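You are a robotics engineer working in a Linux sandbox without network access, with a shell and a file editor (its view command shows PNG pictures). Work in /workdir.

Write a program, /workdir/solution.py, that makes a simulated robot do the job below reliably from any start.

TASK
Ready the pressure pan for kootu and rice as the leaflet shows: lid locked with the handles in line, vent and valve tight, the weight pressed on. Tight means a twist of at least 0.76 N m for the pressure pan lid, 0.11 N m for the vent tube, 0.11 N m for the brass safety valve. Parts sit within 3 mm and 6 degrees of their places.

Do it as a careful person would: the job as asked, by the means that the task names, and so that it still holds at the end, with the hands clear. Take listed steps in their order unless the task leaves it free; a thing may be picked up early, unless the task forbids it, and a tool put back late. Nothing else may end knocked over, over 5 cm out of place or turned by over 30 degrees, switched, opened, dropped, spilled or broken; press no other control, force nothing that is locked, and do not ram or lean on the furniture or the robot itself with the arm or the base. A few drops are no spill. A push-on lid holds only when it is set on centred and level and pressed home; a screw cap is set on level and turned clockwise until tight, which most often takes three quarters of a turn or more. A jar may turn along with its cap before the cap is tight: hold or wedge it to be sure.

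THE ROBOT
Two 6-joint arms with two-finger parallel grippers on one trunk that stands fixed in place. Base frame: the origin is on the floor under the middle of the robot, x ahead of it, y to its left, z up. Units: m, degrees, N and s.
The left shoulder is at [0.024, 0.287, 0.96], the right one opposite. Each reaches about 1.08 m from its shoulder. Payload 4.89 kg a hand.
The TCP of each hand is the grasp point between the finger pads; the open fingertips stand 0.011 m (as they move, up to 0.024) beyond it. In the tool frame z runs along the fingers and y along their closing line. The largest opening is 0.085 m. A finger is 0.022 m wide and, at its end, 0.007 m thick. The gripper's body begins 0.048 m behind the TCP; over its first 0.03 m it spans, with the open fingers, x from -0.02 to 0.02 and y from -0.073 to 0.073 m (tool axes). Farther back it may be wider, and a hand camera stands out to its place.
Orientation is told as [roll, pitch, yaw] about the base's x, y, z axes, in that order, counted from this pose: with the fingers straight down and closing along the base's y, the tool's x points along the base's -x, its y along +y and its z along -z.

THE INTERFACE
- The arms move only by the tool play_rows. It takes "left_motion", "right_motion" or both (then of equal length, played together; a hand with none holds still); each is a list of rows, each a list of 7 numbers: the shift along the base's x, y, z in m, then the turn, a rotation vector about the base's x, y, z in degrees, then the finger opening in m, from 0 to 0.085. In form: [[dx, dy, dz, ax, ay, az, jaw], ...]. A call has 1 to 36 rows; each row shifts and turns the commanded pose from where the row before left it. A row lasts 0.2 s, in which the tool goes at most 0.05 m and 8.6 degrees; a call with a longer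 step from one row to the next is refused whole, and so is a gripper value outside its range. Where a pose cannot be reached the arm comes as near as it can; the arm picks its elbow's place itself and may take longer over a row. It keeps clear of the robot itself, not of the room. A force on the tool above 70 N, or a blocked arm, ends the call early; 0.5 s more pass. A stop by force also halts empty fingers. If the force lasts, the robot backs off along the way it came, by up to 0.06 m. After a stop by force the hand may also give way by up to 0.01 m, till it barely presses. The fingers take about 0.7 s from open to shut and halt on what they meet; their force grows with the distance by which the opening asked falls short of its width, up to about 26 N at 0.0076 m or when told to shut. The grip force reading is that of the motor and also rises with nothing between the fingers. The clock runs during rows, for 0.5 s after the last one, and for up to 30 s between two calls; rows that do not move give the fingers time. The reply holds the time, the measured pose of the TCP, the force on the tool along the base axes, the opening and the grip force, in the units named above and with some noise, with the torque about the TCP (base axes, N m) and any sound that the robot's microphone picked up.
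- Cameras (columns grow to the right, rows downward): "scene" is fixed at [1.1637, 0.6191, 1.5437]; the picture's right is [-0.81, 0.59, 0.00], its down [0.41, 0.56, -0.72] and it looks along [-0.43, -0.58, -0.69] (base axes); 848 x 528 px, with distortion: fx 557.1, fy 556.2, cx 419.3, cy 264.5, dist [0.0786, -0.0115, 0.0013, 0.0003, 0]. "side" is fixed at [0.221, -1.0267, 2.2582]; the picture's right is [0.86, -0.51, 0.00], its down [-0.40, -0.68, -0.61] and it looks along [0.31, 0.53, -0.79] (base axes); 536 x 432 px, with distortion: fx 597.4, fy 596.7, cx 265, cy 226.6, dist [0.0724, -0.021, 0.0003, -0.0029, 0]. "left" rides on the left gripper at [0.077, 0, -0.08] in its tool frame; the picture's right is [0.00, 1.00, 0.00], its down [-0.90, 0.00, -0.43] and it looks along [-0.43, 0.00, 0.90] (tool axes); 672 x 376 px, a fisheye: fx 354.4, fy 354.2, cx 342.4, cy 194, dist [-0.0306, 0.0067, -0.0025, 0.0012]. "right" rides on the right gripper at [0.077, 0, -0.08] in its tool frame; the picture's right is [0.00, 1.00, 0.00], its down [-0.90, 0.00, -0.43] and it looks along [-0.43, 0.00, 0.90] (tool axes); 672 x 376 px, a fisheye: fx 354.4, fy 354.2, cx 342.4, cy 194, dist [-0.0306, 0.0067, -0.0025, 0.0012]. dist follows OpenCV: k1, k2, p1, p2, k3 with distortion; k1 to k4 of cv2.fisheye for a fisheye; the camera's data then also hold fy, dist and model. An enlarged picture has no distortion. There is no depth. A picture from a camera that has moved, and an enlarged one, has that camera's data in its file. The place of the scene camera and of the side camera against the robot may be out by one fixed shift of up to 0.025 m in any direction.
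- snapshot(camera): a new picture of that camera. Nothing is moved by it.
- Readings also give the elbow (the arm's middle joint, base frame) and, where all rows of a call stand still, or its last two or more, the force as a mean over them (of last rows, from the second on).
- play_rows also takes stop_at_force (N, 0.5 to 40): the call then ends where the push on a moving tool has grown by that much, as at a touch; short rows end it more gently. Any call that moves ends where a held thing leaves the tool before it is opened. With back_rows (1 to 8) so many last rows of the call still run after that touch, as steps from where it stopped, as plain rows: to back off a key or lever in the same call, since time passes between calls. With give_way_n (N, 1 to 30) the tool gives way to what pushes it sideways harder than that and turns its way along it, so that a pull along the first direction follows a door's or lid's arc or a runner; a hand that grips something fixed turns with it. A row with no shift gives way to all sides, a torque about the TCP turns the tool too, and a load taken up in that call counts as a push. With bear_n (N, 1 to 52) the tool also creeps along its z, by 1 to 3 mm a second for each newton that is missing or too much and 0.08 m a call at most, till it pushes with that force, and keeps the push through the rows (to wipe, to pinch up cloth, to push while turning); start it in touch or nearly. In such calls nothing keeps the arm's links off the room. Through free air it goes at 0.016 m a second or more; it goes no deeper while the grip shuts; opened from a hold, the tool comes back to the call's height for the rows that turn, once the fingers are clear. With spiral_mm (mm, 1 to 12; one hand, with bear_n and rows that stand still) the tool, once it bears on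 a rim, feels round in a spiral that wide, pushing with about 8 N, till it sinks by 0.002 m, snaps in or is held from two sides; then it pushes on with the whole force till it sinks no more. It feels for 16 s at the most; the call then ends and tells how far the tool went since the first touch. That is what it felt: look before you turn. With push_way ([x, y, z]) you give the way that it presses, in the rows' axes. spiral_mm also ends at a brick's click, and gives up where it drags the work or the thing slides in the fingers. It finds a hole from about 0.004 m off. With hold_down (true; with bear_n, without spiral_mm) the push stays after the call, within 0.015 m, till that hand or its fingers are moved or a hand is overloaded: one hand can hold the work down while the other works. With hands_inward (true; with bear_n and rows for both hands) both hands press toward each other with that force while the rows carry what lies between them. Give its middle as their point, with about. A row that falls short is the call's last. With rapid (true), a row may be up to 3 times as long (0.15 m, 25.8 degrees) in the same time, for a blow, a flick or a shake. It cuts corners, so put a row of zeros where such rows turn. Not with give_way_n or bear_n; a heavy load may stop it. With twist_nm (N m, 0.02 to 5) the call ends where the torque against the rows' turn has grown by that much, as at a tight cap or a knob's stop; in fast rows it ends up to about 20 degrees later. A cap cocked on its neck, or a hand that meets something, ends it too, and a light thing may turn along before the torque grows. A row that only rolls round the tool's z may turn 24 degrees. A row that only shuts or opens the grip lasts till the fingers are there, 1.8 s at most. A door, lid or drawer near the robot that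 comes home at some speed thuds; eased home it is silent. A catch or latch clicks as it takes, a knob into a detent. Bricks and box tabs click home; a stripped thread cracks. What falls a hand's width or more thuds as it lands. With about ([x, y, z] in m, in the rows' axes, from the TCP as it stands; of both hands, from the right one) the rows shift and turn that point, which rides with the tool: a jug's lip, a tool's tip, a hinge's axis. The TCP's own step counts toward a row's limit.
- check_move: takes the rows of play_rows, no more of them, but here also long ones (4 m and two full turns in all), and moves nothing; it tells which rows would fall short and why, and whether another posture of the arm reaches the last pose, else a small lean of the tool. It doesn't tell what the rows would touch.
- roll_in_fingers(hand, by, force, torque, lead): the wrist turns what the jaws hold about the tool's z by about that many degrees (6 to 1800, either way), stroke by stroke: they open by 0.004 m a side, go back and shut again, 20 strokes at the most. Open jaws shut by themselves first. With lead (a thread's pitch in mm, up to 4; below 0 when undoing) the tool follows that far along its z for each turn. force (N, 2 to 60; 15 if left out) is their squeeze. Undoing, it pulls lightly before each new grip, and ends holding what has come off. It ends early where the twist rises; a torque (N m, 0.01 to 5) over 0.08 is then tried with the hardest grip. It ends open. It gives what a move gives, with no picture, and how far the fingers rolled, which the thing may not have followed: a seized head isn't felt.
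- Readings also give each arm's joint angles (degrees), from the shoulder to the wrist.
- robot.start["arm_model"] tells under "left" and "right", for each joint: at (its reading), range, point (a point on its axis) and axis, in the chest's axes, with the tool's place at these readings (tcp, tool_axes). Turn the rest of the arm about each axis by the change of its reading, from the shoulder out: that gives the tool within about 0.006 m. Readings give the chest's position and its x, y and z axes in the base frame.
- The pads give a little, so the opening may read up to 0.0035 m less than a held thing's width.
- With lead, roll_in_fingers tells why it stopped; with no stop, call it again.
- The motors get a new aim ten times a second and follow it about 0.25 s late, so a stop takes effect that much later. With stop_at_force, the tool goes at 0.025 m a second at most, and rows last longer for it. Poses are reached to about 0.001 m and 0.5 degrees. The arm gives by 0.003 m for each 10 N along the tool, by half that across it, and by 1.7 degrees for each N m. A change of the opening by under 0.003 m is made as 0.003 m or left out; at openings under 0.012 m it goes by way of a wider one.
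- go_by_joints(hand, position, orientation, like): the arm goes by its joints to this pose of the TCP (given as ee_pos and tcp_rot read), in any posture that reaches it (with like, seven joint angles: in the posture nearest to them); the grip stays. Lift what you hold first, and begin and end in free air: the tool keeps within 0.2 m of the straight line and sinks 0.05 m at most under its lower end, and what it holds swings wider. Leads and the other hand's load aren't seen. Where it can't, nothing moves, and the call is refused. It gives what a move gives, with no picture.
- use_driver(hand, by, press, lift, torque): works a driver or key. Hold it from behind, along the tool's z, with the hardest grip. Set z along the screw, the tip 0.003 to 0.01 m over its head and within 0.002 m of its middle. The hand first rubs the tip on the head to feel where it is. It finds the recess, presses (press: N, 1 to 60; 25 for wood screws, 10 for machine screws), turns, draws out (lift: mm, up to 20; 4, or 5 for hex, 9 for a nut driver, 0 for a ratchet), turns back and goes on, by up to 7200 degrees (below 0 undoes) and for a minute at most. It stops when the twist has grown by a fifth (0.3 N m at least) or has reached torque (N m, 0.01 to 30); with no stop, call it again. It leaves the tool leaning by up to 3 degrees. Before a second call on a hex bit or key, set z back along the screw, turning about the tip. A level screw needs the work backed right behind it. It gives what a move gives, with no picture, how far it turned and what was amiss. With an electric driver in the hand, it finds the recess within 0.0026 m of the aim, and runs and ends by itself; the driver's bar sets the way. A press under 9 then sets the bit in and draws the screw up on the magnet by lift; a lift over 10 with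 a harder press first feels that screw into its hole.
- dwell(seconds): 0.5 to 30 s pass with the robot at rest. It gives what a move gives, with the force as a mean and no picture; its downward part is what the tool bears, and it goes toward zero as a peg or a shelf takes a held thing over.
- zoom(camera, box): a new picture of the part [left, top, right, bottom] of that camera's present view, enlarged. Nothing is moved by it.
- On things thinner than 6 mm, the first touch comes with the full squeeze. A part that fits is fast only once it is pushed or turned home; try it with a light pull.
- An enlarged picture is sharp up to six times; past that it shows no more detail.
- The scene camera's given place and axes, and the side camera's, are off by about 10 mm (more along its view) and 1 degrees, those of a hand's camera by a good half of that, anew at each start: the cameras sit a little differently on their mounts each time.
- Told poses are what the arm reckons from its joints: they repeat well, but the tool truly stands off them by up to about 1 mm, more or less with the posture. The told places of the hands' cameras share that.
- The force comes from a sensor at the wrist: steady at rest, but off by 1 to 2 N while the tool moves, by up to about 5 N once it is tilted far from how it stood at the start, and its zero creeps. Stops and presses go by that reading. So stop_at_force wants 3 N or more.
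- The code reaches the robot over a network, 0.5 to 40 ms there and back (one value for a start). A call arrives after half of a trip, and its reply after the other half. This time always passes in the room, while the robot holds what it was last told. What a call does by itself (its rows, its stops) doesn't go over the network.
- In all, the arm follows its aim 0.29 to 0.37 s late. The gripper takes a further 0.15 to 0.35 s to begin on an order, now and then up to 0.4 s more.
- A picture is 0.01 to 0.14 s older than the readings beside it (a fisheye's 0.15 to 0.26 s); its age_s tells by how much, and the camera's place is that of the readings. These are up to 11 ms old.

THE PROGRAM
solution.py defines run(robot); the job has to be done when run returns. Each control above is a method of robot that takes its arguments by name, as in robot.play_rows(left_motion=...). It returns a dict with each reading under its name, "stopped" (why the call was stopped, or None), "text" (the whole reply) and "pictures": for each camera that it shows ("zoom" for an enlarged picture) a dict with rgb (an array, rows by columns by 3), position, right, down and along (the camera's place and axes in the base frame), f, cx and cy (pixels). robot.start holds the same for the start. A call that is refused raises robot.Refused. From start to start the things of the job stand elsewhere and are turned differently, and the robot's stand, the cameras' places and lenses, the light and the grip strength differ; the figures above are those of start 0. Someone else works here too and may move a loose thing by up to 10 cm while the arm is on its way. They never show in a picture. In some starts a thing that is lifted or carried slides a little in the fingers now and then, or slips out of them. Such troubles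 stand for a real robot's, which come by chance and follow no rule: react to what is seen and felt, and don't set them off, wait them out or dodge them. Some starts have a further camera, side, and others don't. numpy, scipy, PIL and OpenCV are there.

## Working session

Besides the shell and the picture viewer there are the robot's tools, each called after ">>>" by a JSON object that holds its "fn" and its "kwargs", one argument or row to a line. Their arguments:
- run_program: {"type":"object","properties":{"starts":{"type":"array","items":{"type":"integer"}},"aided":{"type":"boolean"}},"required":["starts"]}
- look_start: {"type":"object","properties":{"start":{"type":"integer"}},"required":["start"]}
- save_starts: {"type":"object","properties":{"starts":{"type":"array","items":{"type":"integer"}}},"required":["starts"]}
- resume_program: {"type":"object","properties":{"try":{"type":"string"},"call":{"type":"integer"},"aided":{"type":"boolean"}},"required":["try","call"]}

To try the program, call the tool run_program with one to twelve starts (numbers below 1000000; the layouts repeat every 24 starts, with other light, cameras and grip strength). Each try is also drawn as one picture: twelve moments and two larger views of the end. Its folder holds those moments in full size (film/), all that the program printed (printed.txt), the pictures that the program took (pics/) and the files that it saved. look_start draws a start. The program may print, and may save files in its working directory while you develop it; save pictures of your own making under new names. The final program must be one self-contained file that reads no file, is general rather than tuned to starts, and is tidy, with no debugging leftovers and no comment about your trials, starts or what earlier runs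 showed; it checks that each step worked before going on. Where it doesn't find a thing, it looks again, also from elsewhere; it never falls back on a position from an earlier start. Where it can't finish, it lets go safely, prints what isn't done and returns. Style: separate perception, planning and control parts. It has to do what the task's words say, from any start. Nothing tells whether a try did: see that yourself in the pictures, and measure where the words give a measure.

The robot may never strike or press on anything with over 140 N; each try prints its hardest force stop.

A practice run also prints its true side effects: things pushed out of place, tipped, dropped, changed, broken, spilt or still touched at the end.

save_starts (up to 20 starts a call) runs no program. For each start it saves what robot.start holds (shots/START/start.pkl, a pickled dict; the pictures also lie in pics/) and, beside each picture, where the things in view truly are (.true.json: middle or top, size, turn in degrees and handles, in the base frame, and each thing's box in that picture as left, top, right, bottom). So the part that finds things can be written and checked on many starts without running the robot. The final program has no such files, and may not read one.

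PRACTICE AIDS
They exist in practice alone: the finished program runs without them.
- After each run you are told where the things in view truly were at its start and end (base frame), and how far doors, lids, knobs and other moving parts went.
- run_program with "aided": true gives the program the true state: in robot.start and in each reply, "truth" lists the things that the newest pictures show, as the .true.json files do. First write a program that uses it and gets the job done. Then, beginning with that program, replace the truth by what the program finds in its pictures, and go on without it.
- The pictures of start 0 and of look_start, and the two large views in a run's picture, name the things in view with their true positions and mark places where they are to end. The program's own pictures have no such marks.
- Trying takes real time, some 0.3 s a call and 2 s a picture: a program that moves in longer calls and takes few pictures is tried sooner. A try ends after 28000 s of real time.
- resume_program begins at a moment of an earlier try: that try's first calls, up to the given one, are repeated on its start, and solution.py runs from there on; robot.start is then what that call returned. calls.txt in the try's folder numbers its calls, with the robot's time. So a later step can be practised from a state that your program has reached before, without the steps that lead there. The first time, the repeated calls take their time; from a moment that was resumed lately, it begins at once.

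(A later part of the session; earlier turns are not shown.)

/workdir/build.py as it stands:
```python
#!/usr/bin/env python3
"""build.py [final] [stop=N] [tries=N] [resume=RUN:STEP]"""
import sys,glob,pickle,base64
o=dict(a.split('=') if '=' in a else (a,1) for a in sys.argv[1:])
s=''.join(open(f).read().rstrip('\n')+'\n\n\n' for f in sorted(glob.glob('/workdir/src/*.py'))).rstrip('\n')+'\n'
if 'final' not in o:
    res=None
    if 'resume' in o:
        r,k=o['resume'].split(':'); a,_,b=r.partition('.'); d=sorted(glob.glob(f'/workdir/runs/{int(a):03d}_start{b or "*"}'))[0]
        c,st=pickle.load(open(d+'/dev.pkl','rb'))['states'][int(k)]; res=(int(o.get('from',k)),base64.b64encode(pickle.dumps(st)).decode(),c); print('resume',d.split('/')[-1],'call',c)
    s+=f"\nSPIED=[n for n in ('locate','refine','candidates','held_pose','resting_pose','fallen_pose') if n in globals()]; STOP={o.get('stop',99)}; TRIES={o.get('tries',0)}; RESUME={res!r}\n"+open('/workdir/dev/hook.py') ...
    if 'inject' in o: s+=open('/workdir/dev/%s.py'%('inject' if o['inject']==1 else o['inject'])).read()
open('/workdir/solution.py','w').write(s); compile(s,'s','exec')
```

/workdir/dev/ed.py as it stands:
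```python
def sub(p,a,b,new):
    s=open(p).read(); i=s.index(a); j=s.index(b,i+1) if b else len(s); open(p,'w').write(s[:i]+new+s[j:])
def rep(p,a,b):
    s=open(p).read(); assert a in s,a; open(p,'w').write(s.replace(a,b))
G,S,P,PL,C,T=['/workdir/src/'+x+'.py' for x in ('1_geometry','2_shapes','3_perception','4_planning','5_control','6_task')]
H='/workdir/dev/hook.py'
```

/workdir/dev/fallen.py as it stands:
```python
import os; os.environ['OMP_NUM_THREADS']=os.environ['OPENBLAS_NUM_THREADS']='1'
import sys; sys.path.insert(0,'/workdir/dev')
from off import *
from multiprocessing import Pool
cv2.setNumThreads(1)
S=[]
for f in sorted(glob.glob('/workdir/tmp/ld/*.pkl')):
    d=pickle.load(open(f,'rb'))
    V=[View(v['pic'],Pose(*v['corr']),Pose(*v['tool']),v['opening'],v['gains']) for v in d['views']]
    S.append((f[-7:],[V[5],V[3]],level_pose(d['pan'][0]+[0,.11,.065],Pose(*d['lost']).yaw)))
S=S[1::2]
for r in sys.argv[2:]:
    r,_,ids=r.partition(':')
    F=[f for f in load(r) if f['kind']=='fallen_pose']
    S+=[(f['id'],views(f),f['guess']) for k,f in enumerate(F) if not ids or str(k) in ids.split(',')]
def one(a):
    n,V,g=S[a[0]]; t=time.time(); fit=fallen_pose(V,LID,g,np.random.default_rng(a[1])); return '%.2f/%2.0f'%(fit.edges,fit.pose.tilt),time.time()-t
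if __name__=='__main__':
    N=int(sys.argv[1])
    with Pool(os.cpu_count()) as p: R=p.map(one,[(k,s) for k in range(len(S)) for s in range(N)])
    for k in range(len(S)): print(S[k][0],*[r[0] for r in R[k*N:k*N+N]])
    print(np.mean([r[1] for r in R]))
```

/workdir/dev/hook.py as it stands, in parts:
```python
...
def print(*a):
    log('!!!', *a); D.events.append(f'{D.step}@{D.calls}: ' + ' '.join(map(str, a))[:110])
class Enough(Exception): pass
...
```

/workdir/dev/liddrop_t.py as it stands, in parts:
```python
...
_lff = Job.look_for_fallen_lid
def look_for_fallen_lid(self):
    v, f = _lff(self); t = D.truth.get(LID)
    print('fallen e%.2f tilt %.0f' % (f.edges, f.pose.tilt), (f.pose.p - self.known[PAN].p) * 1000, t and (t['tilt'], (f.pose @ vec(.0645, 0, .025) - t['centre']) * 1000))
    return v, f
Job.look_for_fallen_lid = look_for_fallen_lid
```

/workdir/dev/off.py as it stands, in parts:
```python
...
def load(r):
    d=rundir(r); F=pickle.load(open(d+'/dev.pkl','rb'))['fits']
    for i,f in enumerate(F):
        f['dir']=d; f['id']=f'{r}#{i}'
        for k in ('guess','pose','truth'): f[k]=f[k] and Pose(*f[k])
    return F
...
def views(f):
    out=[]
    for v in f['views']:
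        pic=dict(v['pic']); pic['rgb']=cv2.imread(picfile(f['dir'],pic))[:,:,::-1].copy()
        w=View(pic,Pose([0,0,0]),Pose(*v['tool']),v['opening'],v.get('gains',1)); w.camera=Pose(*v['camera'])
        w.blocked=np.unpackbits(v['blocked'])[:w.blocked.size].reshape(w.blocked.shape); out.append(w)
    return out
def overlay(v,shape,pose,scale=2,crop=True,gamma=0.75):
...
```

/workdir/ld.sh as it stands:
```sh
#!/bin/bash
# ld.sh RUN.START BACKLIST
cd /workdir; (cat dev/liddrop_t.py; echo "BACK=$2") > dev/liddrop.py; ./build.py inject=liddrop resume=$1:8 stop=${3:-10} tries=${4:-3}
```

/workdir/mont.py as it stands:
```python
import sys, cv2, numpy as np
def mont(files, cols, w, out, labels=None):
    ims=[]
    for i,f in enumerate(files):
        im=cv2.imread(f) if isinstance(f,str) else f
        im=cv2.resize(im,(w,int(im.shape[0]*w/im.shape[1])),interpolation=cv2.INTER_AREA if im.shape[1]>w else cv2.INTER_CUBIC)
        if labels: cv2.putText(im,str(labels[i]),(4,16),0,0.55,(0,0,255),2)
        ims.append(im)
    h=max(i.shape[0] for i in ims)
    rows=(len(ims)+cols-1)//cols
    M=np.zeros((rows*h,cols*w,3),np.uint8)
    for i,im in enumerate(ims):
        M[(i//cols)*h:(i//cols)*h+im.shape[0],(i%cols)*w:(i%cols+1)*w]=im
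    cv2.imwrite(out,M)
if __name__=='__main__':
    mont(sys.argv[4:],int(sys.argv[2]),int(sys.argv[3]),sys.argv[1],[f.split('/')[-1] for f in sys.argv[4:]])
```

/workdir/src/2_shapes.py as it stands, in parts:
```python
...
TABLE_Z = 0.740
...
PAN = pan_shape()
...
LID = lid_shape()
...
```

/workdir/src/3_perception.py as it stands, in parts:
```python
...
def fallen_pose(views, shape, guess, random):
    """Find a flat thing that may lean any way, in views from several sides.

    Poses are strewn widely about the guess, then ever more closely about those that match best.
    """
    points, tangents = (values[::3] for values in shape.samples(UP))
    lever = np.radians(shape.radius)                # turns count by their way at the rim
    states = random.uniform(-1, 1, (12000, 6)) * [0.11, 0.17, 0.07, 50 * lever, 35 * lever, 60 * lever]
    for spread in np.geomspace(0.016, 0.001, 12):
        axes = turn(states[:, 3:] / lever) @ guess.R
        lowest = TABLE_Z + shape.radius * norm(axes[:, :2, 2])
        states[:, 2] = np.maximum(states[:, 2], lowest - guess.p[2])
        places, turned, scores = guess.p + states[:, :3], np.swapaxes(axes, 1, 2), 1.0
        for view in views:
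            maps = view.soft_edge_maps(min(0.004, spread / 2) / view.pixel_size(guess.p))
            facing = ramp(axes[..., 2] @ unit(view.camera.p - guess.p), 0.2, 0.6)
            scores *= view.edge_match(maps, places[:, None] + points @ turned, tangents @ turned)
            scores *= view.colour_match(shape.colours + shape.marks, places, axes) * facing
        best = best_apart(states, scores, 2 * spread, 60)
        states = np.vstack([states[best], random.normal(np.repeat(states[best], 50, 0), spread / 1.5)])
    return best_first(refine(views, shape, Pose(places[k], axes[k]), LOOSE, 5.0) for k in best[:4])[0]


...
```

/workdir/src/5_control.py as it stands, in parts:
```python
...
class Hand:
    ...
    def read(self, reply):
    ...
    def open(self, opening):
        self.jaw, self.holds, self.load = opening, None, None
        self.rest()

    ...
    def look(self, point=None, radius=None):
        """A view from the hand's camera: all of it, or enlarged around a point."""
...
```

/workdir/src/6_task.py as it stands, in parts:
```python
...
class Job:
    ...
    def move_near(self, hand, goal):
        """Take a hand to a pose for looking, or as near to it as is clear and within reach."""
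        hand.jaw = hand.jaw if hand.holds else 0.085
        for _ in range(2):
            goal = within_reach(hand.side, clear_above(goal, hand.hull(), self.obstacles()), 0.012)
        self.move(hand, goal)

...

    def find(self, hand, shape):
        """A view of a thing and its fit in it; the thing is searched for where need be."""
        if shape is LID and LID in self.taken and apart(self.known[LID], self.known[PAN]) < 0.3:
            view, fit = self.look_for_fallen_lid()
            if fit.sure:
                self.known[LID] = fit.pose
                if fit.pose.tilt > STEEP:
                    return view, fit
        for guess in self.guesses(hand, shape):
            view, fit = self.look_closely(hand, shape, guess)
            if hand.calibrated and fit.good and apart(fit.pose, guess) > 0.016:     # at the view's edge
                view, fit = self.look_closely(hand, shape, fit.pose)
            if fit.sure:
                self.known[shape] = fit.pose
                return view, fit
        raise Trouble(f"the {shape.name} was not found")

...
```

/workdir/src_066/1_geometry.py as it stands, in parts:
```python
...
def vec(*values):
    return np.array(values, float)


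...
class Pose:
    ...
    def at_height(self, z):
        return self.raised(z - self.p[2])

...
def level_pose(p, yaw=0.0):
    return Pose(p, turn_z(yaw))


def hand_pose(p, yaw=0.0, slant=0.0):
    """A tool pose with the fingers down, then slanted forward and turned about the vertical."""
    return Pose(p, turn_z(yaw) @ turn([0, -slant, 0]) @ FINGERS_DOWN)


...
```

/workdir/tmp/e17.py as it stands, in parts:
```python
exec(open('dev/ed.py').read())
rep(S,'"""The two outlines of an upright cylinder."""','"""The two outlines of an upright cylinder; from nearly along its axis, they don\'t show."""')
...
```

>>> {"fn": "resume_program", "kwargs": {
  "try": "057_start519",
  "call": 140,
  "aided": true
}}

```text
start 519: the program ran to its end; ended at 727 s after 149 calls; force stops 0; side effects: none; picture: runs/085_start519/film.png
truly, at the start (base frame, m): pressure pan middle [0.762, -0.05, 0.796], turned -180.0 degrees; lifting trivet middle [0.661, -0.272, 0.794], turned -89.0 degrees; rice pan middle [0.655, -0.47, 0.766], turned -89.0 degrees; cabbage pan middle [0.834, -0.286, 0.766], turned -89.0 degrees; flat pan cover middle [0.828, -0.466, 0.755], turned -89.0 degrees; red washer middle [0.641, 0.412, 0.754], turned -89.0 degrees; black washer middle [0.644, 0.272, 0.754], turned -89.0 degrees; pressure pan lid middle [0.804, 0.275, 0.769], turned -89.0 degrees; vent tube middle [0.642, 0.342, 0.765], turned -89.0 degrees; brass safety valve middle [0.645, 0.202, 0.752], turned -89.0 degrees; small whistle weight middle [0.647, 0.132, 0.767], turned -89.0 degrees; teal tray middle [0.741, -0.368, 0.746], turned -89.0 degrees; teal tray middle [0.754, 0.274, 0.748], turned -89.0 degrees
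truly, at the end (base frame, m): pressure pan middle [0.764, -0.047, 0.796], turned 179.0 degrees; lifting trivet middle [0.83, -0.048, 0.795], turned -2.0 degrees; rice pan middle [0.831, -0.05, 0.774], turned -91.0 degrees; cabbage pan middle [0.831, -0.049, 0.813], turned -90.0 degrees; flat pan cover middle [0.831, -0.049, 0.841], turned -91.0 degrees; red washer middle [0.641, 0.412, 0.754], turned -89.0 degrees; black washer middle [0.644, 0.272, 0.754], turned -89.0 degrees; pressure pan lid middle [0.826, 0.203, 0.771], turned -85.0 degrees; vent tube middle [0.642, 0.342, 0.765], turned -89.0 degrees; brass safety valve middle [0.645, 0.202, 0.752], turned -89.0 degrees; small whistle weight middle [0.647, 0.132, 0.767], turned -89.0 degrees; teal tray middle [0.741, -0.368, 0.746], turned -89.0 degrees; second window handle middle [0.638, 0.779, 1.277], turned to 0.0 degrees (shut 0.0, open 90.0)
truly, parts that move: second window handle turns from 0 (shut) to 90 (open) degrees: 0 at the start, 0 to 0 on the way, 0 at the end
8@154: Trouble: the lid slipped out of the fingers.
8@159: fallen e0.63 tilt 3 [ 13.9 206.7   7.3] (3, array([-1.1, -0.3, -1.2]))
8@167: fallen e0.63 tilt 3 [ 13.8 206.6   7.4] (3, array([-0.9, -0.4, -1.2]))
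8@177: Trouble: the lid slipped out of the fingers.
8@182: fallen e0.56 tilt 5 [  2.4  13.3 109.5] (4, array([-3.4,  4.6, -0.3]))
8@188: fallen e0.55 tilt 5 [  2.4  13.1 109.5] (4, array([-3.4,  4.5, -0.4]))
8@198: Trouble: the lid slipped out of the fingers.
8@203: fallen e0.27 tilt 14 [-27.4   8.1  91.4] (19, array([-113. , -232.1,   18.8]))
8@239: Trouble: the lid was not found.
8@244: fallen e0.24 tilt 15 [-28.5   8.5  93.4] (19, array([-114.1, -233.2,   19.9]))
8@282: Trouble: the lid was not found.
8@289: Stopped, since the lid was not found. Not done: the lid set on; the lid locked; the red washer on its stud; th | calls 289 pics 64 1361s
```

```bash
cd /workdir && mkdir -p tmp/keep/085_start519 && cp runs/085_start519/pics/* tmp/keep/085_start519/; python3 - <<'EOF'
import sys; sys.path.insert(0,'/workdir/dev')
from off import *
F=[f for f in load(85) if f['kind']=='fallen_pose']
ims=[]
for f in (F[0],F[2],F[4]):
    ims+=[overlay(v,LID,f['pose'],1,False) for v in views(f)]
mont(ims,6,260,'tmp/a.png')
print([(f['id'],f['guess'].p,f['guess'].yaw) for f in F])
EOF
grep -E "^\[198 " runs/085_start519/log.txt | cut -c1-300
```

```text
[('85#6', array([0.77, 0.08, 0.8 ]), np.float64(-134.65525951765244)), ('85#10', array([0.77, 0.08, 0.8 ]), np.float64(-139.24558428754634)), ('85#15', array([0.77, 0.08, 0.8 ]), np.float64(-151.71271471253303)), ('85#17', array([0.77, 0.08, 0.8 ]), np.float64(-149.93198885985692)), ('85#22', array([0.77, 0.08, 0.8 ]), np.float64(-110.955508145898)), ('85#65', array([0.77, 0.08, 0.8 ]), np.float64(-110.955508145898))]
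[198 430s] L let_fall<carry_lid  [798.2 234.  935.9] [  0.1  -0.2 -20.7] w64.0 F [-0.1  0.8 -0.6] T [-0.1, -0.02, 0.01] {'heard': 'thud'} => LID[799.3 272.3 796. ] y-101 t19
[198 430s] !!! Trouble: the lid slipped out of the fingers.
```

View /workdir/tmp/a.png

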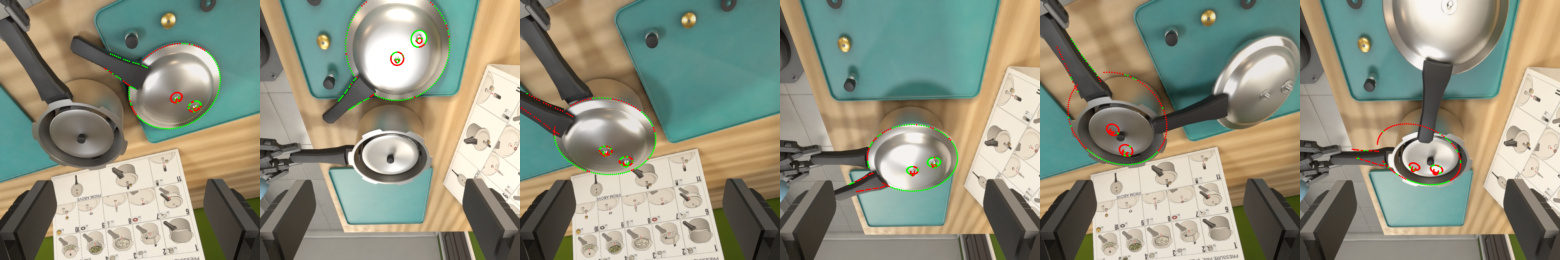

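```bash
cd /workdir && python3 - <<'EOF'
exec(open('dev/ed.py').read())
sub(T,'    def look_for_fallen_lid(self','    def find(self','''    def look_for_fallen_lid(self):
        """Look from high up, since a lid that leans on the pan has its handle in the air."""
        hand, views = self.left, []
        guess = level_pose(self.known[LID].p + [0, 0.03, 0], self.known[LID].yaw).at_height(TABLE_Z + 0.065)
        for to_the_left in (0.11, 0.35):
            self.move_near(hand, hand_pose(self.known[PAN].p + [-0.02, to_the_left, 0.35], -12))
            views.append(hand.look(guess @ vec(0.04, 0, 0.02), 0.21))
        return views[0], fallen_pose(views, LID, guess, self.random)

''')
rep(T,"self.known[PAN]) < 0.3:","self.known[PAN]) < 0.34:")
rep(P,'[0.11, 0.17, 0.07, 50','[0.1, 0.13, 0.07, 50')
EOF
cat >> dev/liddrop_t.py <<'EOF'
_guesses = Job.guesses
def guesses(self, hand, shape):
    for k, g in enumerate(_guesses(self, hand, shape)):
        yield g
        if shape is LID and k >= 1: print('given up'); raise Enough()
Job.guesses = guesses
EOF
./ld.sh 57.519 "[12,4,6,9,14]" 9 3
```

```text
resume 057_start519 call 140
```

>>> {"fn": "resume_program", "kwargs": {
  "try": "057_start519",
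  "call": 140,
  "aided": true
}}

```text
start 519: the program ran to its end; ended at 534 s after 116 calls; force stops 0; side effects: small cooker is still touched; picture: runs/086_start519/film.png
truly, at the start (base frame, m): pressure pan middle [0.762, -0.05, 0.796], turned -180.0 degrees; lifting trivet middle [0.661, -0.272, 0.794], turned -89.0 degrees; rice pan middle [0.655, -0.47, 0.766], turned -89.0 degrees; cabbage pan middle [0.834, -0.286, 0.766], turned -89.0 degrees; flat pan cover middle [0.828, -0.466, 0.755], turned -89.0 degrees; red washer middle [0.641, 0.412, 0.754], turned -89.0 degrees; black washer middle [0.644, 0.272, 0.754], turned -89.0 degrees; pressure pan lid middle [0.804, 0.275, 0.769], turned -89.0 degrees; vent tube middle [0.642, 0.342, 0.765], turned -89.0 degrees; brass safety valve middle [0.645, 0.202, 0.752], turned -89.0 degrees; small whistle weight middle [0.647, 0.132, 0.767], turned -89.0 degrees; teal tray middle [0.741, -0.368, 0.746], turned -89.0 degrees; teal tray middle [0.754, 0.274, 0.748], turned -89.0 degrees
truly, at the end (base frame, m): pressure pan middle [0.703, -0.026, 0.796], turned 178.0 degrees; flat pan cover middle [0.77, -0.029, 0.841], turned -91.0 degrees; red washer middle [0.641, 0.412, 0.754], turned -89.0 degrees; black washer middle [0.644, 0.272, 0.754], turned -89.0 degrees; pressure pan lid middle [0.708, -0.048, 0.87], turned -162.0 degrees; vent tube middle [0.642, 0.342, 0.765], turned -89.0 degrees; brass safety valve middle [0.645, 0.201, 0.752], turned -89.0 degrees; small whistle weight middle [0.647, 0.131, 0.767], turned -89.0 degrees; teal tray middle [0.754, 0.274, 0.748], turned -89.0 degrees; leaflet middle [1.06, -0.063, 0.873], turned -93.0 degrees; teal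 tray middle [0.741, -0.368, 0.746], turned -89.0 degrees
8@154: Trouble: the lid slipped out of the fingers.
8@159: fallen e0.70 tilt 19 [ 26.  295.   34.2] (19, array([ 0.2,  1. , -1. ]))
8@163: fallen e0.70 tilt 19 [ 26.  295.3  33.7] (19, array([ 0.2,  1. , -1.7]))
8@172: Trouble: the lid slipped out of the fingers.
8@177: fallen e0.54 tilt 42 [ 28.5 143.   67.2] (41, array([0.1, 0.2, 0.4]))
8@181: fallen e0.56 tilt 42 [ 28.1 142.8  67.1] (41, array([-0.4, -0.2,  0.1]))
8@189: Trouble: the lid slipped out of the fingers.
8@194: fallen e0.58 tilt 40 [ 14.3 105.3  68. ] (41, array([ 1. , -0.5, -1.5]))
8@198: fallen e0.59 tilt 41 [ 14.3 105.6  68.2] (41, array([ 1. , -1.1, -1.3]))
8@206: Trouble: the lid slipped out of the fingers.
8@211: fallen e0.68 tilt 4 [ -3.9 198.4   7. ] (3, array([ 1. , -0. , -1.2]))
8@219: fallen e0.70 tilt 4 [ -3.3 198.2   7.2] (3, array([ 0.9, -0.2, -1.3]))
8@229: Trouble: the lid slipped out of the fingers.
8@234: fallen e0.47 tilt 1 [ 33.2 362.8   1.2] (0, array([ 0.1,  1.6, -1.5])) | calls 256 pics 41 639s
```

```bash
cd /workdir && sed -i 's/^S=S\[1::2\]/S=[]/' dev/fallen.py && python3 dev/fallen.py 6 86:0,2,4,6,8; ./build.py final && awk 'length>112' solution.py; python3 -m pyflakes solution.py 2>/dev/null; rm -rf src_087; cp -r src src_087; cp solution.py tmp/solution_087.py; wc -l solution.py
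```

```text
86#6 0.70/19 0.70/19 0.69/19 0.70/19 0.70/19 0.69/19
86#11 0.54/42 0.53/42 0.54/41 0.55/42 0.55/42 0.56/42
86#16 0.58/40 0.58/41 0.57/40 0.58/41 0.57/40 0.58/41
86#21 0.68/ 4 0.68/ 4 0.68/ 4 0.68/ 4 0.68/ 4 0.68/ 4
86#30 0.47/ 1 0.48/ 1 0.47/ 1 0.47/ 1 0.46/ 1 0.47/ 1
2.552438179651896
2002 solution.py
```

>>> {"fn": "run_program", "kwargs": {
  "starts": [550,551,552,553,554,555,556,557,558,559,560,561]
}}

```text
start 550: the program ran to its end; ended at 771 s after 313 calls; force stops 0; side effects: none; picture: runs/087_start550/film.png
truly, at the start (base frame, m): pressure pan middle [0.857, -0.051, 0.796], turned -180.0 degrees; lifting trivet middle [0.763, -0.283, 0.794], turned -87.0 degrees; rice pan middle [0.763, -0.481, 0.766], turned -87.0 degrees; cabbage pan middle [0.936, -0.292, 0.766], turned -87.0 degrees; flat pan cover middle [0.936, -0.473, 0.755], turned -87.0 degrees; red washer middle [0.734, 0.416, 0.754], turned -90.0 degrees; black washer middle [0.735, 0.276, 0.754], turned -90.0 degrees; pressure pan lid middle [0.895, 0.277, 0.769], turned -90.0 degrees; vent tube middle [0.734, 0.346, 0.765], turned -90.0 degrees; brass safety valve middle [0.735, 0.206, 0.752], turned -90.0 degrees; small whistle weight middle [0.736, 0.136, 0.767], turned -90.0 degrees; teal tray middle [0.845, 0.276, 0.748], turned -90.0 degrees; teal tray middle [0.846, -0.377, 0.746], turned -87.0 degrees
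truly, at the end (base frame, m): pressure pan middle [0.854, -0.046, 0.796], turned 179.0 degrees; lifting trivet middle [0.922, -0.046, 0.795], turned -2.0 degrees; rice pan middle [0.923, -0.048, 0.774], turned -88.0 degrees; cabbage pan middle [0.923, -0.046, 0.813], turned -88.0 degrees; flat pan cover middle [0.922, -0.047, 0.841], turned -89.0 degrees; red washer middle [0.921, -0.046, 0.884], turned -80.0 degrees; black washer middle [0.971, -0.048, 0.883], turned -34.0 degrees; pressure pan lid middle [0.856, -0.046, 0.87], turned 179.0 degrees; vent tube middle [0.921, -0.047, 0.906], turned -43.0 degrees; brass safety valve middle [0.971, -0.047, 0.892], turned 5.0 degrees; small whistle weight middle [0.921, -0.047, 0.928], turned 41.0 degrees
The lid is locked with 1.39 N m, 1.1 degrees off the line.
The vent tube is down on its washer and holds 0.18 N m.
The safety valve is down on its washer and holds 0.18 N m.
The pressure pan is ready.

start 551: the program ran to its end; ended at 842 s after 366 calls; force stops 0; side effects: none; picture: runs/087_start551/film.png
truly, at the start (base frame, m): pressure pan middle [0.862, 0.05, 0.796], turned -180.0 degrees; lifting trivet middle [0.774, -0.172, 0.794], turned -89.0 degrees; rice pan middle [0.766, -0.37, 0.766], turned -89.0 degrees; cabbage pan middle [0.947, -0.188, 0.766], turned -89.0 degrees; flat pan cover middle [0.939, -0.368, 0.755], turned -89.0 degrees; red washer middle [0.734, 0.497, 0.754], turned -88.0 degrees; black washer middle [0.738, 0.357, 0.754], turned -88.0 degrees; pressure pan lid middle [0.898, 0.362, 0.769], turned -88.0 degrees; vent tube middle [0.736, 0.427, 0.765], turned -88.0 degrees; brass safety valve middle [0.74, 0.287, 0.752], turned -88.0 degrees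; small whistle weight middle [0.742, 0.217, 0.767], turned -88.0 degrees; teal tray middle [0.848, 0.36, 0.748], turned -88.0 degrees
truly, at the end (base frame, m): pressure pan middle [0.861, 0.052, 0.796], turned 179.0 degrees; lifting trivet middle [0.928, 0.05, 0.795], turned -2.0 degrees; rice pan middle [0.928, 0.05, 0.774], turned -91.0 degrees; cabbage pan middle [0.927, 0.049, 0.813], turned -78.0 degrees; flat pan cover middle [0.928, 0.049, 0.841], turned -92.0 degrees; red washer middle [0.928, 0.05, 0.884], turned -78.0 degrees; black washer middle [0.977, 0.049, 0.883], turned -33.0 degrees; pressure pan lid middle [0.863, 0.051, 0.87], turned 179.0 degrees; vent tube middle [0.927, 0.05, 0.906], turned -41.0 degrees; brass safety valve middle [0.977, 0.05, 0.892], turned 20.0 degrees; small whistle weight middle [0.927, 0.05, 0.928], turned -48.0 degrees
The lid is locked with 1.39 N m, 1.4 degrees off the line.
The vent tube is down on its washer and holds 0.18 N m.
The safety valve is down on its washer and holds 0.18 N m.
The pressure pan is ready.

start 552: the program ran to its end; ended at 911 s after 379 calls; force stops 0; side effects: none; picture: runs/087_start552/film.png
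truly, at the start (base frame, m): pressure pan middle [0.854, -0.048, 0.796], turned -177.0 degrees; lifting trivet middle [0.768, -0.277, 0.794], turned -91.0 degrees; rice pan middle [0.753, -0.475, 0.766], turned -91.0 degrees; cabbage pan middle [0.941, -0.3, 0.766], turned -91.0 degrees; flat pan cover middle [0.926, -0.479, 0.755], turned -91.0 degrees; red washer middle [0.739, 0.417, 0.754], turned -91.0 degrees; black washer middle [0.737, 0.277, 0.754], turned -91.0 degrees; pressure pan lid middle [0.897, 0.275, 0.769], turned -91.0 degrees; vent tube middle [0.738, 0.347, 0.765], turned -91.0 degrees; brass safety valve middle [0.735, 0.207, 0.752], turned -91.0 degrees; small whistle weight middle [0.734, 0.137, 0.767], turned -91.0 degrees; teal tray middle [0.844, -0.377, 0.746], turned -91.0 degrees; teal tray middle [0.847, 0.275, 0.748], turned -91.0 degrees
truly, at the end (base frame, m): pressure pan middle [0.853, -0.045, 0.796], turned -179.0 degrees; lifting trivet middle [0.92, -0.043, 0.795], turned -179.0 degrees; rice pan middle [0.92, -0.044, 0.774], turned -92.0 degrees; cabbage pan middle [0.921, -0.043, 0.813], turned -92.0 degrees; flat pan cover middle [0.92, -0.044, 0.841], turned -95.0 degrees; red washer middle [0.92, -0.043, 0.884], turned -107.0 degrees; black washer middle [0.97, -0.042, 0.883], turned -36.0 degrees; pressure pan lid middle [0.856, -0.045, 0.87], turned -178.0 degrees; vent tube middle [0.92, -0.043, 0.906], turned -36.0 degrees; brass safety valve middle [0.97, -0.042, 0.892], turned -87.0 degrees; small whistle weight middle [0.92, -0.043, 0.928], turned 28.0 degrees
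Trouble: the pan is no longer where it was seen.
Trouble: the cover slipped out of the fingers.
The lid is locked with 1.51 N m, 2.3 degrees off the line.
The vent tube is down on its washer and holds 0.18 N m.
Trouble: the safety valve has slid in the fingers.
The safety valve is down on its washer and holds 0.18 N m.
Trouble: the weight has slid in the fingers.
The pressure pan is ready.

start 553: the program ran to its end; ended at 801 s after 324 calls; force stops 0; side effects: none; picture: runs/087_start553/film.png
truly, at the start (base frame, m): pressure pan middle [0.862, -0.05, 0.796], turned -180.0 degrees; lifting trivet middle [0.766, -0.283, 0.794], turned -90.0 degrees; rice pan middle [0.758, -0.481, 0.766], turned -90.0 degrees; cabbage pan middle [0.939, -0.299, 0.766], turned -90.0 degrees; flat pan cover middle [0.931, -0.479, 0.755], turned -90.0 degrees; red washer middle [0.737, 0.405, 0.754], turned -90.0 degrees; black washer middle [0.737, 0.265, 0.754], turned -90.0 degrees; pressure pan lid middle [0.897, 0.266, 0.769], turned -90.0 degrees; vent tube middle [0.737, 0.335, 0.765], turned -90.0 degrees; brass safety valve middle [0.737, 0.195, 0.752], turned -90.0 degrees; small whistle weight middle [0.737, 0.125, 0.767], turned -90.0 degrees; teal tray middle [0.845, -0.38, 0.746], turned -90.0 degrees
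truly, at the end (base frame, m): pressure pan middle [0.862, -0.047, 0.796], turned 179.0 degrees; lifting trivet middle [0.929, -0.049, 0.795], turned -1.0 degrees; rice pan middle [0.929, -0.048, 0.774], turned -92.0 degrees; cabbage pan middle [0.929, -0.047, 0.813], turned -91.0 degrees; flat pan cover middle [0.928, -0.049, 0.841], turned -91.0 degrees; red washer middle [0.928, -0.048, 0.884], turned -80.0 degrees; black washer middle [0.979, -0.049, 0.883], turned -34.0 degrees; pressure pan lid middle [0.864, -0.048, 0.87], turned 180.0 degrees; vent tube middle [0.928, -0.048, 0.906], turned -33.0 degrees; brass safety valve middle [0.978, -0.049, 0.892], turned -87.0 degrees; small whistle weight middle [0.928, -0.048, 0.928], turned 41.0 degrees
The lid is locked with 1.53 N m, 1.2 degrees off the line.
The vent tube is down on its washer and holds 0.18 N m.
The safety valve is down on its washer and holds 0.18 N m.
The pressure pan is ready.

start 554: the program ran to its end; ended at 806 s after 328 calls; force stops 0; side effects: none; picture: runs/087_start554/film.png
truly, at the start (base frame, m): pressure pan middle [0.85, -0.104, 0.796], turned 179.0 degrees; lifting trivet middle [0.763, -0.316, 0.794], turned -90.0 degrees; rice pan middle [0.753, -0.514, 0.766], turned -90.0 degrees; cabbage pan middle [0.936, -0.333, 0.766], turned -90.0 degrees; flat pan cover middle [0.926, -0.513, 0.755], turned -90.0 degrees; red washer middle [0.745, 0.365, 0.754], turned -92.0 degrees; black washer middle [0.741, 0.225, 0.754], turned -92.0 degrees; pressure pan lid middle [0.901, 0.221, 0.769], turned -92.0 degrees; vent tube middle [0.743, 0.295, 0.765], turned -92.0 degrees; brass safety valve middle [0.739, 0.155, 0.752], turned -92.0 degrees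; small whistle weight middle [0.737, 0.085, 0.767], turned -92.0 degrees; teal tray middle [0.851, 0.222, 0.748], turned -92.0 degrees
truly, at the end (base frame, m): pressure pan middle [0.84, -0.1, 0.796], turned 178.0 degrees; lifting trivet middle [0.907, -0.103, 0.795], turned 178.0 degrees; rice pan middle [0.907, -0.102, 0.774], turned -96.0 degrees; cabbage pan middle [0.907, -0.101, 0.813], turned -93.0 degrees; flat pan cover middle [0.906, -0.102, 0.841], turned -92.0 degrees; red washer middle [0.906, -0.102, 0.884], turned -83.0 degrees; black washer middle [0.957, -0.105, 0.883], turned -37.0 degrees; pressure pan lid middle [0.842, -0.1, 0.87], turned 178.0 degrees; vent tube middle [0.906, -0.102, 0.906], turned -32.0 degrees; brass safety valve middle [0.956, -0.104, 0.892], turned 4.0 degrees; small whistle weight middle [0.906, -0.102, 0.928], turned 54.0 degrees
The lid is locked with 1.41 N m, 0.8 degrees off the line.
The vent tube is down on its washer and holds 0.18 N m.
The safety valve is down on its washer and holds 0.18 N m.
The pressure pan is ready.

start 555: the program ran to its end; ended at 825 s after 336 calls; force stops 0; side effects: none; picture: runs/087_start555/film.png
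truly, at the start (base frame, m): pressure pan middle [0.862, 0.0, 0.796], turned -180.0 degrees; lifting trivet middle [0.769, -0.217, 0.794], turned -90.0 degrees; rice pan middle [0.759, -0.415, 0.766], turned -90.0 degrees; cabbage pan middle [0.942, -0.235, 0.766], turned -90.0 degrees; flat pan cover middle [0.932, -0.415, 0.755], turned -90.0 degrees; red washer middle [0.734, 0.458, 0.754], turned -88.0 degrees; black washer middle [0.739, 0.318, 0.754], turned -88.0 degrees; pressure pan lid middle [0.899, 0.325, 0.769], turned -88.0 degrees; vent tube middle [0.737, 0.388, 0.765], turned -88.0 degrees; brass safety valve middle [0.742, 0.248, 0.752], turned -88.0 degrees; small whistle weight middle [0.745, 0.178, 0.767], turned -88.0 degrees; teal tray middle [0.849, 0.323, 0.748], turned -88.0 degrees; teal tray middle [0.847, -0.315, 0.746], turned -90.0 degrees
truly, at the end (base frame, m): pressure pan middle [0.854, 0.004, 0.796], turned 179.0 degrees; lifting trivet middle [0.921, 0.004, 0.795], turned 179.0 degrees; rice pan middle [0.921, 0.005, 0.774], turned -92.0 degrees; cabbage pan middle [0.921, 0.005, 0.813], turned -91.0 degrees; flat pan cover middle [0.921, 0.004, 0.841], turned -91.0 degrees; red washer middle [0.921, 0.003, 0.884], turned -54.0 degrees; black washer middle [0.97, 0.003, 0.883], turned -11.0 degrees; pressure pan lid middle [0.856, 0.004, 0.87], turned 180.0 degrees; vent tube middle [0.921, 0.003, 0.906], turned -38.0 degrees; brass safety valve middle [0.971, 0.003, 0.892], turned -84.0 degrees; small whistle weight middle [0.921, 0.003, 0.928], turned 42.0 degrees
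Trouble: the cabbage pan slipped out of the fingers.
The lid is locked with 1.39 N m, 1.7 degrees off the line.
The vent tube is down on its washer and holds 0.18 N m.
The safety valve is down on its washer and holds 0.18 N m.
The pressure pan is ready.

start 556: the program ran to its end; ended at 792 s after 320 calls; force stops 0; side effects: none; picture: runs/087_start556/film.png
truly, at the start (base frame, m): pressure pan middle [0.808, -0.113, 0.796], turned 180.0 degrees; lifting trivet middle [0.726, -0.324, 0.794], turned -91.0 degrees; rice pan middle [0.713, -0.522, 0.766], turned -91.0 degrees; cabbage pan middle [0.899, -0.344, 0.766], turned -91.0 degrees; flat pan cover middle [0.886, -0.524, 0.755], turned -91.0 degrees; red washer middle [0.69, 0.351, 0.754], turned -90.0 degrees; black washer middle [0.69, 0.211, 0.754], turned -90.0 degrees; pressure pan lid middle [0.85, 0.211, 0.769], turned -90.0 degrees; vent tube middle [0.69, 0.281, 0.765], turned -90.0 degrees; brass safety valve middle [0.69, 0.141, 0.752], turned -90.0 degrees; small whistle weight middle [0.689, 0.071, 0.767], turned -90.0 degrees; teal tray middle [0.8, 0.21, 0.748], turned -90.0 degrees; teal tray middle [0.803, -0.423, 0.746], turned -91.0 degrees
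truly, at the end (base frame, m): pressure pan middle [0.806, -0.11, 0.796], turned 179.0 degrees; lifting trivet middle [0.872, -0.111, 0.795], turned 179.0 degrees; rice pan middle [0.873, -0.113, 0.774], turned -92.0 degrees; cabbage pan middle [0.873, -0.111, 0.813], turned -93.0 degrees; flat pan cover middle [0.872, -0.111, 0.841], turned -96.0 degrees; red washer middle [0.873, -0.111, 0.884], turned -102.0 degrees; black washer middle [0.923, -0.112, 0.883], turned -34.0 degrees; pressure pan lid middle [0.808, -0.11, 0.87], turned 179.0 degrees; vent tube middle [0.873, -0.111, 0.906], turned -44.0 degrees; brass safety valve middle [0.923, -0.112, 0.892], turned 3.0 degrees; small whistle weight middle [0.873, -0.111, 0.928], turned 25.0 degrees
Trouble: the trivet has slid in the fingers.
The lid is locked with 1.47 N m, 2.0 degrees off the line.
The vent tube is down on its washer and holds 0.18 N m.
The safety valve is down on its washer and holds 0.18 N m.
The pressure pan is ready.

start 557: the program ran to its end; ended at 790 s after 310 calls; force stops 0; side effects: none; picture: runs/087_start557/film.png
truly, at the start (base frame, m): pressure pan middle [0.751, -0.006, 0.796], turned 179.0 degrees; lifting trivet middle [0.653, -0.215, 0.794], turned -90.0 degrees; rice pan middle [0.643, -0.413, 0.766], turned -90.0 degrees; cabbage pan middle [0.826, -0.233, 0.766], turned -90.0 degrees; flat pan cover middle [0.816, -0.413, 0.755], turned -90.0 degrees; red washer middle [0.637, 0.455, 0.754], turned -90.0 degrees; black washer middle [0.637, 0.315, 0.754], turned -90.0 degrees; pressure pan lid middle [0.797, 0.316, 0.769], turned -90.0 degrees; vent tube middle [0.637, 0.385, 0.765], turned -90.0 degrees; brass safety valve middle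 [0.637, 0.245, 0.752], turned -90.0 degrees; small whistle weight middle [0.637, 0.175, 0.767], turned -90.0 degrees; teal tray middle [0.731, -0.313, 0.746], turned -90.0 degrees; teal tray middle [0.747, 0.315, 0.748], turned -90.0 degrees
truly, at the end (base frame, m): pressure pan middle [0.746, 0.0, 0.796], turned 179.0 degrees; lifting trivet middle [0.813, 0.0, 0.795], turned -2.0 degrees; rice pan middle [0.813, -0.001, 0.774], turned -91.0 degrees; cabbage pan middle [0.814, 0.001, 0.813], turned -91.0 degrees; flat pan cover middle [0.813, -0.001, 0.841], turned -92.0 degrees; red washer middle [0.813, -0.001, 0.884], turned 31.0 degrees; black washer middle [0.863, -0.002, 0.883], turned -81.0 degrees; pressure pan lid middle [0.748, 0.0, 0.87], turned 179.0 degrees; vent tube middle [0.813, -0.001, 0.906], turned -101.0 degrees; brass safety valve middle [0.863, -0.002, 0.892], turned -96.0 degrees; small whistle weight middle [0.813, -0.001, 0.928], turned -34.0 degrees; teal tray middle [0.731, -0.313, 0.746], turned -90.0 degrees; teal tray middle [0.747, 0.315, 0.748], turned -90.0 degrees
The lid is locked with 1.41 N m, 0.9 degrees off the line.
The vent tube is down on its washer and holds 0.18 N m.
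The safety valve is down on its washer and holds 0.18 N m.
The pressure pan is ready.

start 558: the program ran to its end; ended at 756 s after 307 calls; force stops 0; side effects: none; picture: runs/087_start558/film.png
truly, at the start (base frame, m): pressure pan middle [0.798, 0.04, 0.796], turned -176.0 degrees; lifting trivet middle [0.718, -0.182, 0.794], turned -92.0 degrees; rice pan middle [0.701, -0.38, 0.766], turned -92.0 degrees; cabbage pan middle [0.89, -0.206, 0.766], turned -92.0 degrees; flat pan cover middle [0.874, -0.386, 0.755], turned -92.0 degrees; red washer middle [0.687, 0.505, 0.754], turned -90.0 degrees; black washer middle [0.687, 0.365, 0.754], turned -90.0 degrees; pressure pan lid middle [0.847, 0.366, 0.769], turned -90.0 degrees; vent tube middle [0.687, 0.435, 0.765], turned -90.0 degrees; brass safety valve middle [0.687, 0.295, 0.752], turned -90.0 degrees; small whistle weight middle [0.687, 0.225, 0.767], turned -90.0 degrees; teal tray middle [0.797, 0.365, 0.748], turned -90.0 degrees; teal tray middle [0.792, -0.283, 0.746], turned -92.0 degrees
truly, at the end (base frame, m): pressure pan middle [0.791, 0.041, 0.796], turned -177.0 degrees; lifting trivet middle [0.858, 0.042, 0.795], turned -178.0 degrees; rice pan middle [0.859, 0.044, 0.774], turned -90.0 degrees; cabbage pan middle [0.858, 0.044, 0.813], turned -90.0 degrees; flat pan cover middle [0.857, 0.044, 0.841], turned -90.0 degrees; red washer middle [0.858, 0.044, 0.884], turned -81.0 degrees; black washer middle [0.907, 0.046, 0.883], turned -82.0 degrees; pressure pan lid middle [0.793, 0.041, 0.87], turned -178.0 degrees; vent tube middle [0.857, 0.044, 0.906], turned -107.0 degrees; brass safety valve middle [0.907, 0.046, 0.892], turned -102.0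 degrees; small whistle weight middle [0.857, 0.044, 0.928], turned -35.0 degrees
The lid is locked with 1.52 N m, 0.9 degrees off the line.
The vent tube is down on its washer and holds 0.18 N m.
The safety valve is down on its washer and holds 0.18 N m.
The pressure pan is ready.

start 559: the program ran to its end; ended at 760 s after 307 calls; force stops 0; side effects: none; picture: runs/087_start559/film.png
truly, at the start (base frame, m): pressure pan middle [0.812, -0.05, 0.796], turned -180.0 degrees; lifting trivet middle [0.712, -0.282, 0.794], turned -86.0 degrees; rice pan middle [0.714, -0.48, 0.766], turned -86.0 degrees; cabbage pan middle [0.886, -0.289, 0.766], turned -86.0 degrees; flat pan cover middle [0.887, -0.47, 0.755], turned -86.0 degrees; red washer middle [0.693, 0.415, 0.754], turned -93.0 degrees; black washer middle [0.687, 0.275, 0.754], turned -93.0 degrees; pressure pan lid middle [0.847, 0.268, 0.769], turned -93.0 degrees; vent tube middle [0.69, 0.345, 0.765], turned -93.0 degrees; brass safety valve middle [0.684, 0.205, 0.752], turned -93.0 degrees; small whistle weight middle [0.681, 0.135, 0.767], turned -93.0 degrees
truly, at the end (base frame, m): pressure pan middle [0.803, -0.045, 0.796], turned 179.0 degrees; lifting trivet middle [0.871, -0.047, 0.795], turned -2.0 degrees; rice pan middle [0.871, -0.048, 0.774], turned -88.0 degrees; cabbage pan middle [0.871, -0.046, 0.813], turned -88.0 degrees; flat pan cover middle [0.87, -0.047, 0.841], turned -88.0 degrees; red washer middle [0.87, -0.047, 0.884], turned -84.0 degrees; black washer middle [0.92, -0.047, 0.883], turned -38.0 degrees; pressure pan lid middle [0.806, -0.045, 0.87], turned 179.0 degrees; vent tube middle [0.87, -0.047, 0.906], turned -39.0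 degrees; brass safety valve middle [0.92, -0.047, 0.892], turned -87.0 degrees; small whistle weight middle [0.87, -0.047, 0.928], turned -67.0 degrees
The lid is locked with 1.40 N m, 1.4 degrees off the line.
The vent tube is down on its washer and holds 0.18 N m.
The safety valve is down on its washer and holds 0.18 N m.
The pressure pan is ready.

start 560: the program ran to its end; ended at 803 s after 324 calls; force stops 0; side effects: none; picture: runs/087_start560/film.png
truly, at the start (base frame, m): pressure pan middle [0.857, -0.013, 0.796], turned -177.0 degrees; lifting trivet middle [0.774, -0.234, 0.794], turned -91.0 degrees; rice pan middle [0.76, -0.431, 0.766], turned -91.0 degrees; cabbage pan middle [0.947, -0.255, 0.766], turned -91.0 degrees; flat pan cover middle [0.933, -0.435, 0.755], turned -91.0 degrees; red washer middle [0.739, 0.448, 0.754], turned -89.0 degrees; black washer middle [0.742, 0.308, 0.754], turned -89.0 degrees; pressure pan lid middle [0.902, 0.311, 0.769], turned -89.0 degrees; vent tube middle [0.74, 0.378, 0.765], turned -89.0 degrees; brass safety valve middle [0.743, 0.238, 0.752], turned -89.0 degrees; small whistle weight middle [0.744, 0.168, 0.767], turned -89.0 degrees
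truly, at the end (base frame, m): pressure pan middle [0.855, -0.009, 0.796], turned -178.0 degrees; lifting trivet middle [0.922, -0.006, 0.795], turned -179.0 degrees; rice pan middle [0.921, -0.006, 0.774], turned -89.0 degrees; cabbage pan middle [0.921, -0.005, 0.813], turned -88.0 degrees; flat pan cover middle [0.921, -0.006, 0.841], turned -90.0 degrees; red washer middle [0.921, -0.006, 0.884], turned -77.0 degrees; black washer middle [0.972, -0.004, 0.883], turned -33.0 degrees; pressure pan lid middle [0.857, -0.009, 0.87], turned -178.0 degrees; vent tube middle [0.922, -0.006, 0.906], turned -36.0 degrees; brass safety valve middle [0.972, -0.004, 0.892], turned -87.0 degrees; small whistle weight middle [0.922, -0.006, 0.928], turned 41.0 degrees
The lid is locked with 1.31 N m, 2.0 degrees off the line.
The vent tube is down on its washer and holds 0.18 N m.
The safety valve is down on its washer and holds 0.18 N m.
The pressure pan is ready.

start 561: the program ran to its end; ended at 780 s after 311 calls; force stops 0; side effects: none; picture: runs/087_start561/film.png
truly, at the start (base frame, m): pressure pan middle [0.812, 0.1, 0.796], turned -180.0 degrees; lifting trivet middle [0.713, -0.112, 0.794], turned -92.0 degrees; rice pan middle [0.696, -0.31, 0.766], turned -92.0 degrees; cabbage pan middle [0.885, -0.136, 0.766], turned -92.0 degrees; flat pan cover middle [0.869, -0.316, 0.755], turned -92.0 degrees; red washer middle [0.687, 0.555, 0.754], turned -90.0 degrees; black washer middle [0.687, 0.415, 0.754], turned -90.0 degrees; pressure pan lid middle [0.847, 0.416, 0.769], turned -90.0 degrees; vent tube middle [0.687, 0.485, 0.765], turned -90.0 degrees; brass safety valve middle [0.687, 0.345, 0.752], turned -90.0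 degrees; small whistle weight middle [0.687, 0.275, 0.767], turned -90.0 degrees; teal tray middle [0.787, -0.213, 0.746], turned -92.0 degrees; teal tray middle [0.797, 0.415, 0.748], turned -90.0 degrees
truly, at the end (base frame, m): pressure pan middle [0.81, 0.099, 0.796], turned 179.0 degrees; lifting trivet middle [0.876, 0.097, 0.795], turned 178.0 degrees; rice pan middle [0.876, 0.097, 0.774], turned -95.0 degrees; cabbage pan middle [0.876, 0.098, 0.813], turned -94.0 degrees; flat pan cover middle [0.876, 0.098, 0.841], turned -93.0 degrees; red washer middle [0.876, 0.098, 0.884], turned -82.0 degrees; black washer middle [0.926, 0.097, 0.883], turned -58.0 degrees; pressure pan lid middle [0.812, 0.099, 0.87], turned 179.0 degrees; vent tube middle [0.876, 0.098, 0.906], turned -34.0 degrees; brass safety valve middle [0.926, 0.097, 0.892], turned -101.0 degrees; small whistle weight middle [0.876, 0.098, 0.928], turned -36.0 degrees
The lid is locked with 1.47 N m, 2.2 degrees off the line.
The vent tube is down on its washer and holds 0.18 N m.
The safety valve is down on its washer and holds 0.18 N m.
The pressure pan is ready.
```

View /workdir/runs/087_start552/film.png

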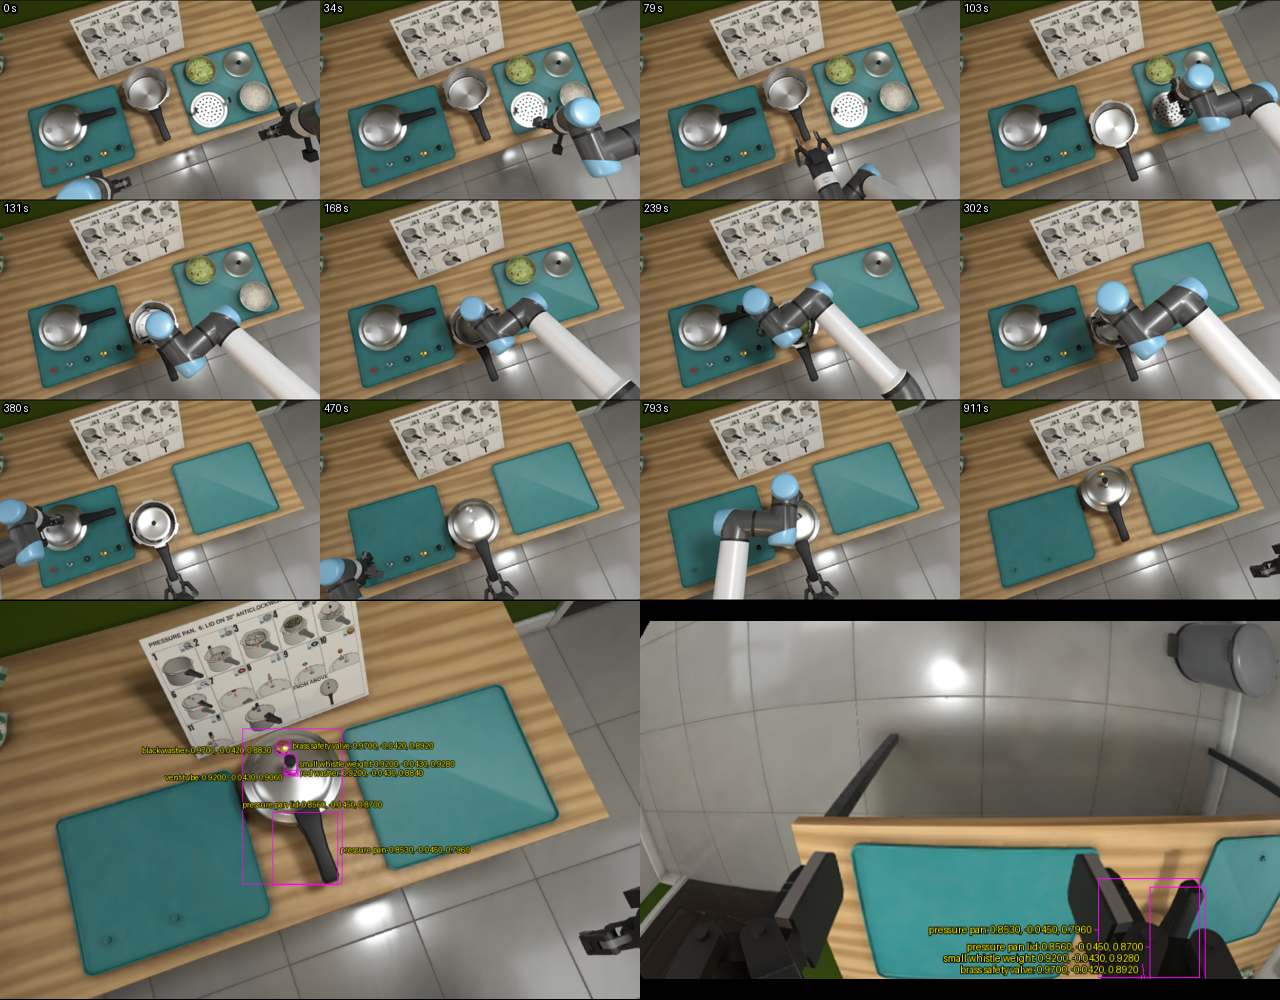

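```bash
cd /workdir; cmp solution.py tmp/solution_087.py && grep -nE "open\(['\"]|pickle|truth|DEV|debug|TODO|start [0-9]|\btrial|earlier run" solution.py; python3 - <<'EOF'
import re,collections
s=open('/workdir/solution.py').read()
w=collections.Counter(re.findall(r'[A-Za-z_]\w*',s))
print([n for n in set(re.findall(r'^\s*(?:def|class) (\w+)',s,re.M)+re.findall(r'^([A-Z_]+) ?[=,]',s,re.M)) if w[n]<2])
EOF
grep -n "print(" solution.py
```

```text
['run', '__matmul__']
1809:                return print(f"The lid is locked with {twist:.2f} N m, {between:.1f} degrees off the line.")
1919:        print(f"The {nut.name} is down on its washer and holds {twist} N m.")
1947:        print(f"Trouble: {trouble}.")
2000:            print(f"Stopped, since {trouble}. Not done: {names}.")
2002:    print("The pressure pan is ready.")
```

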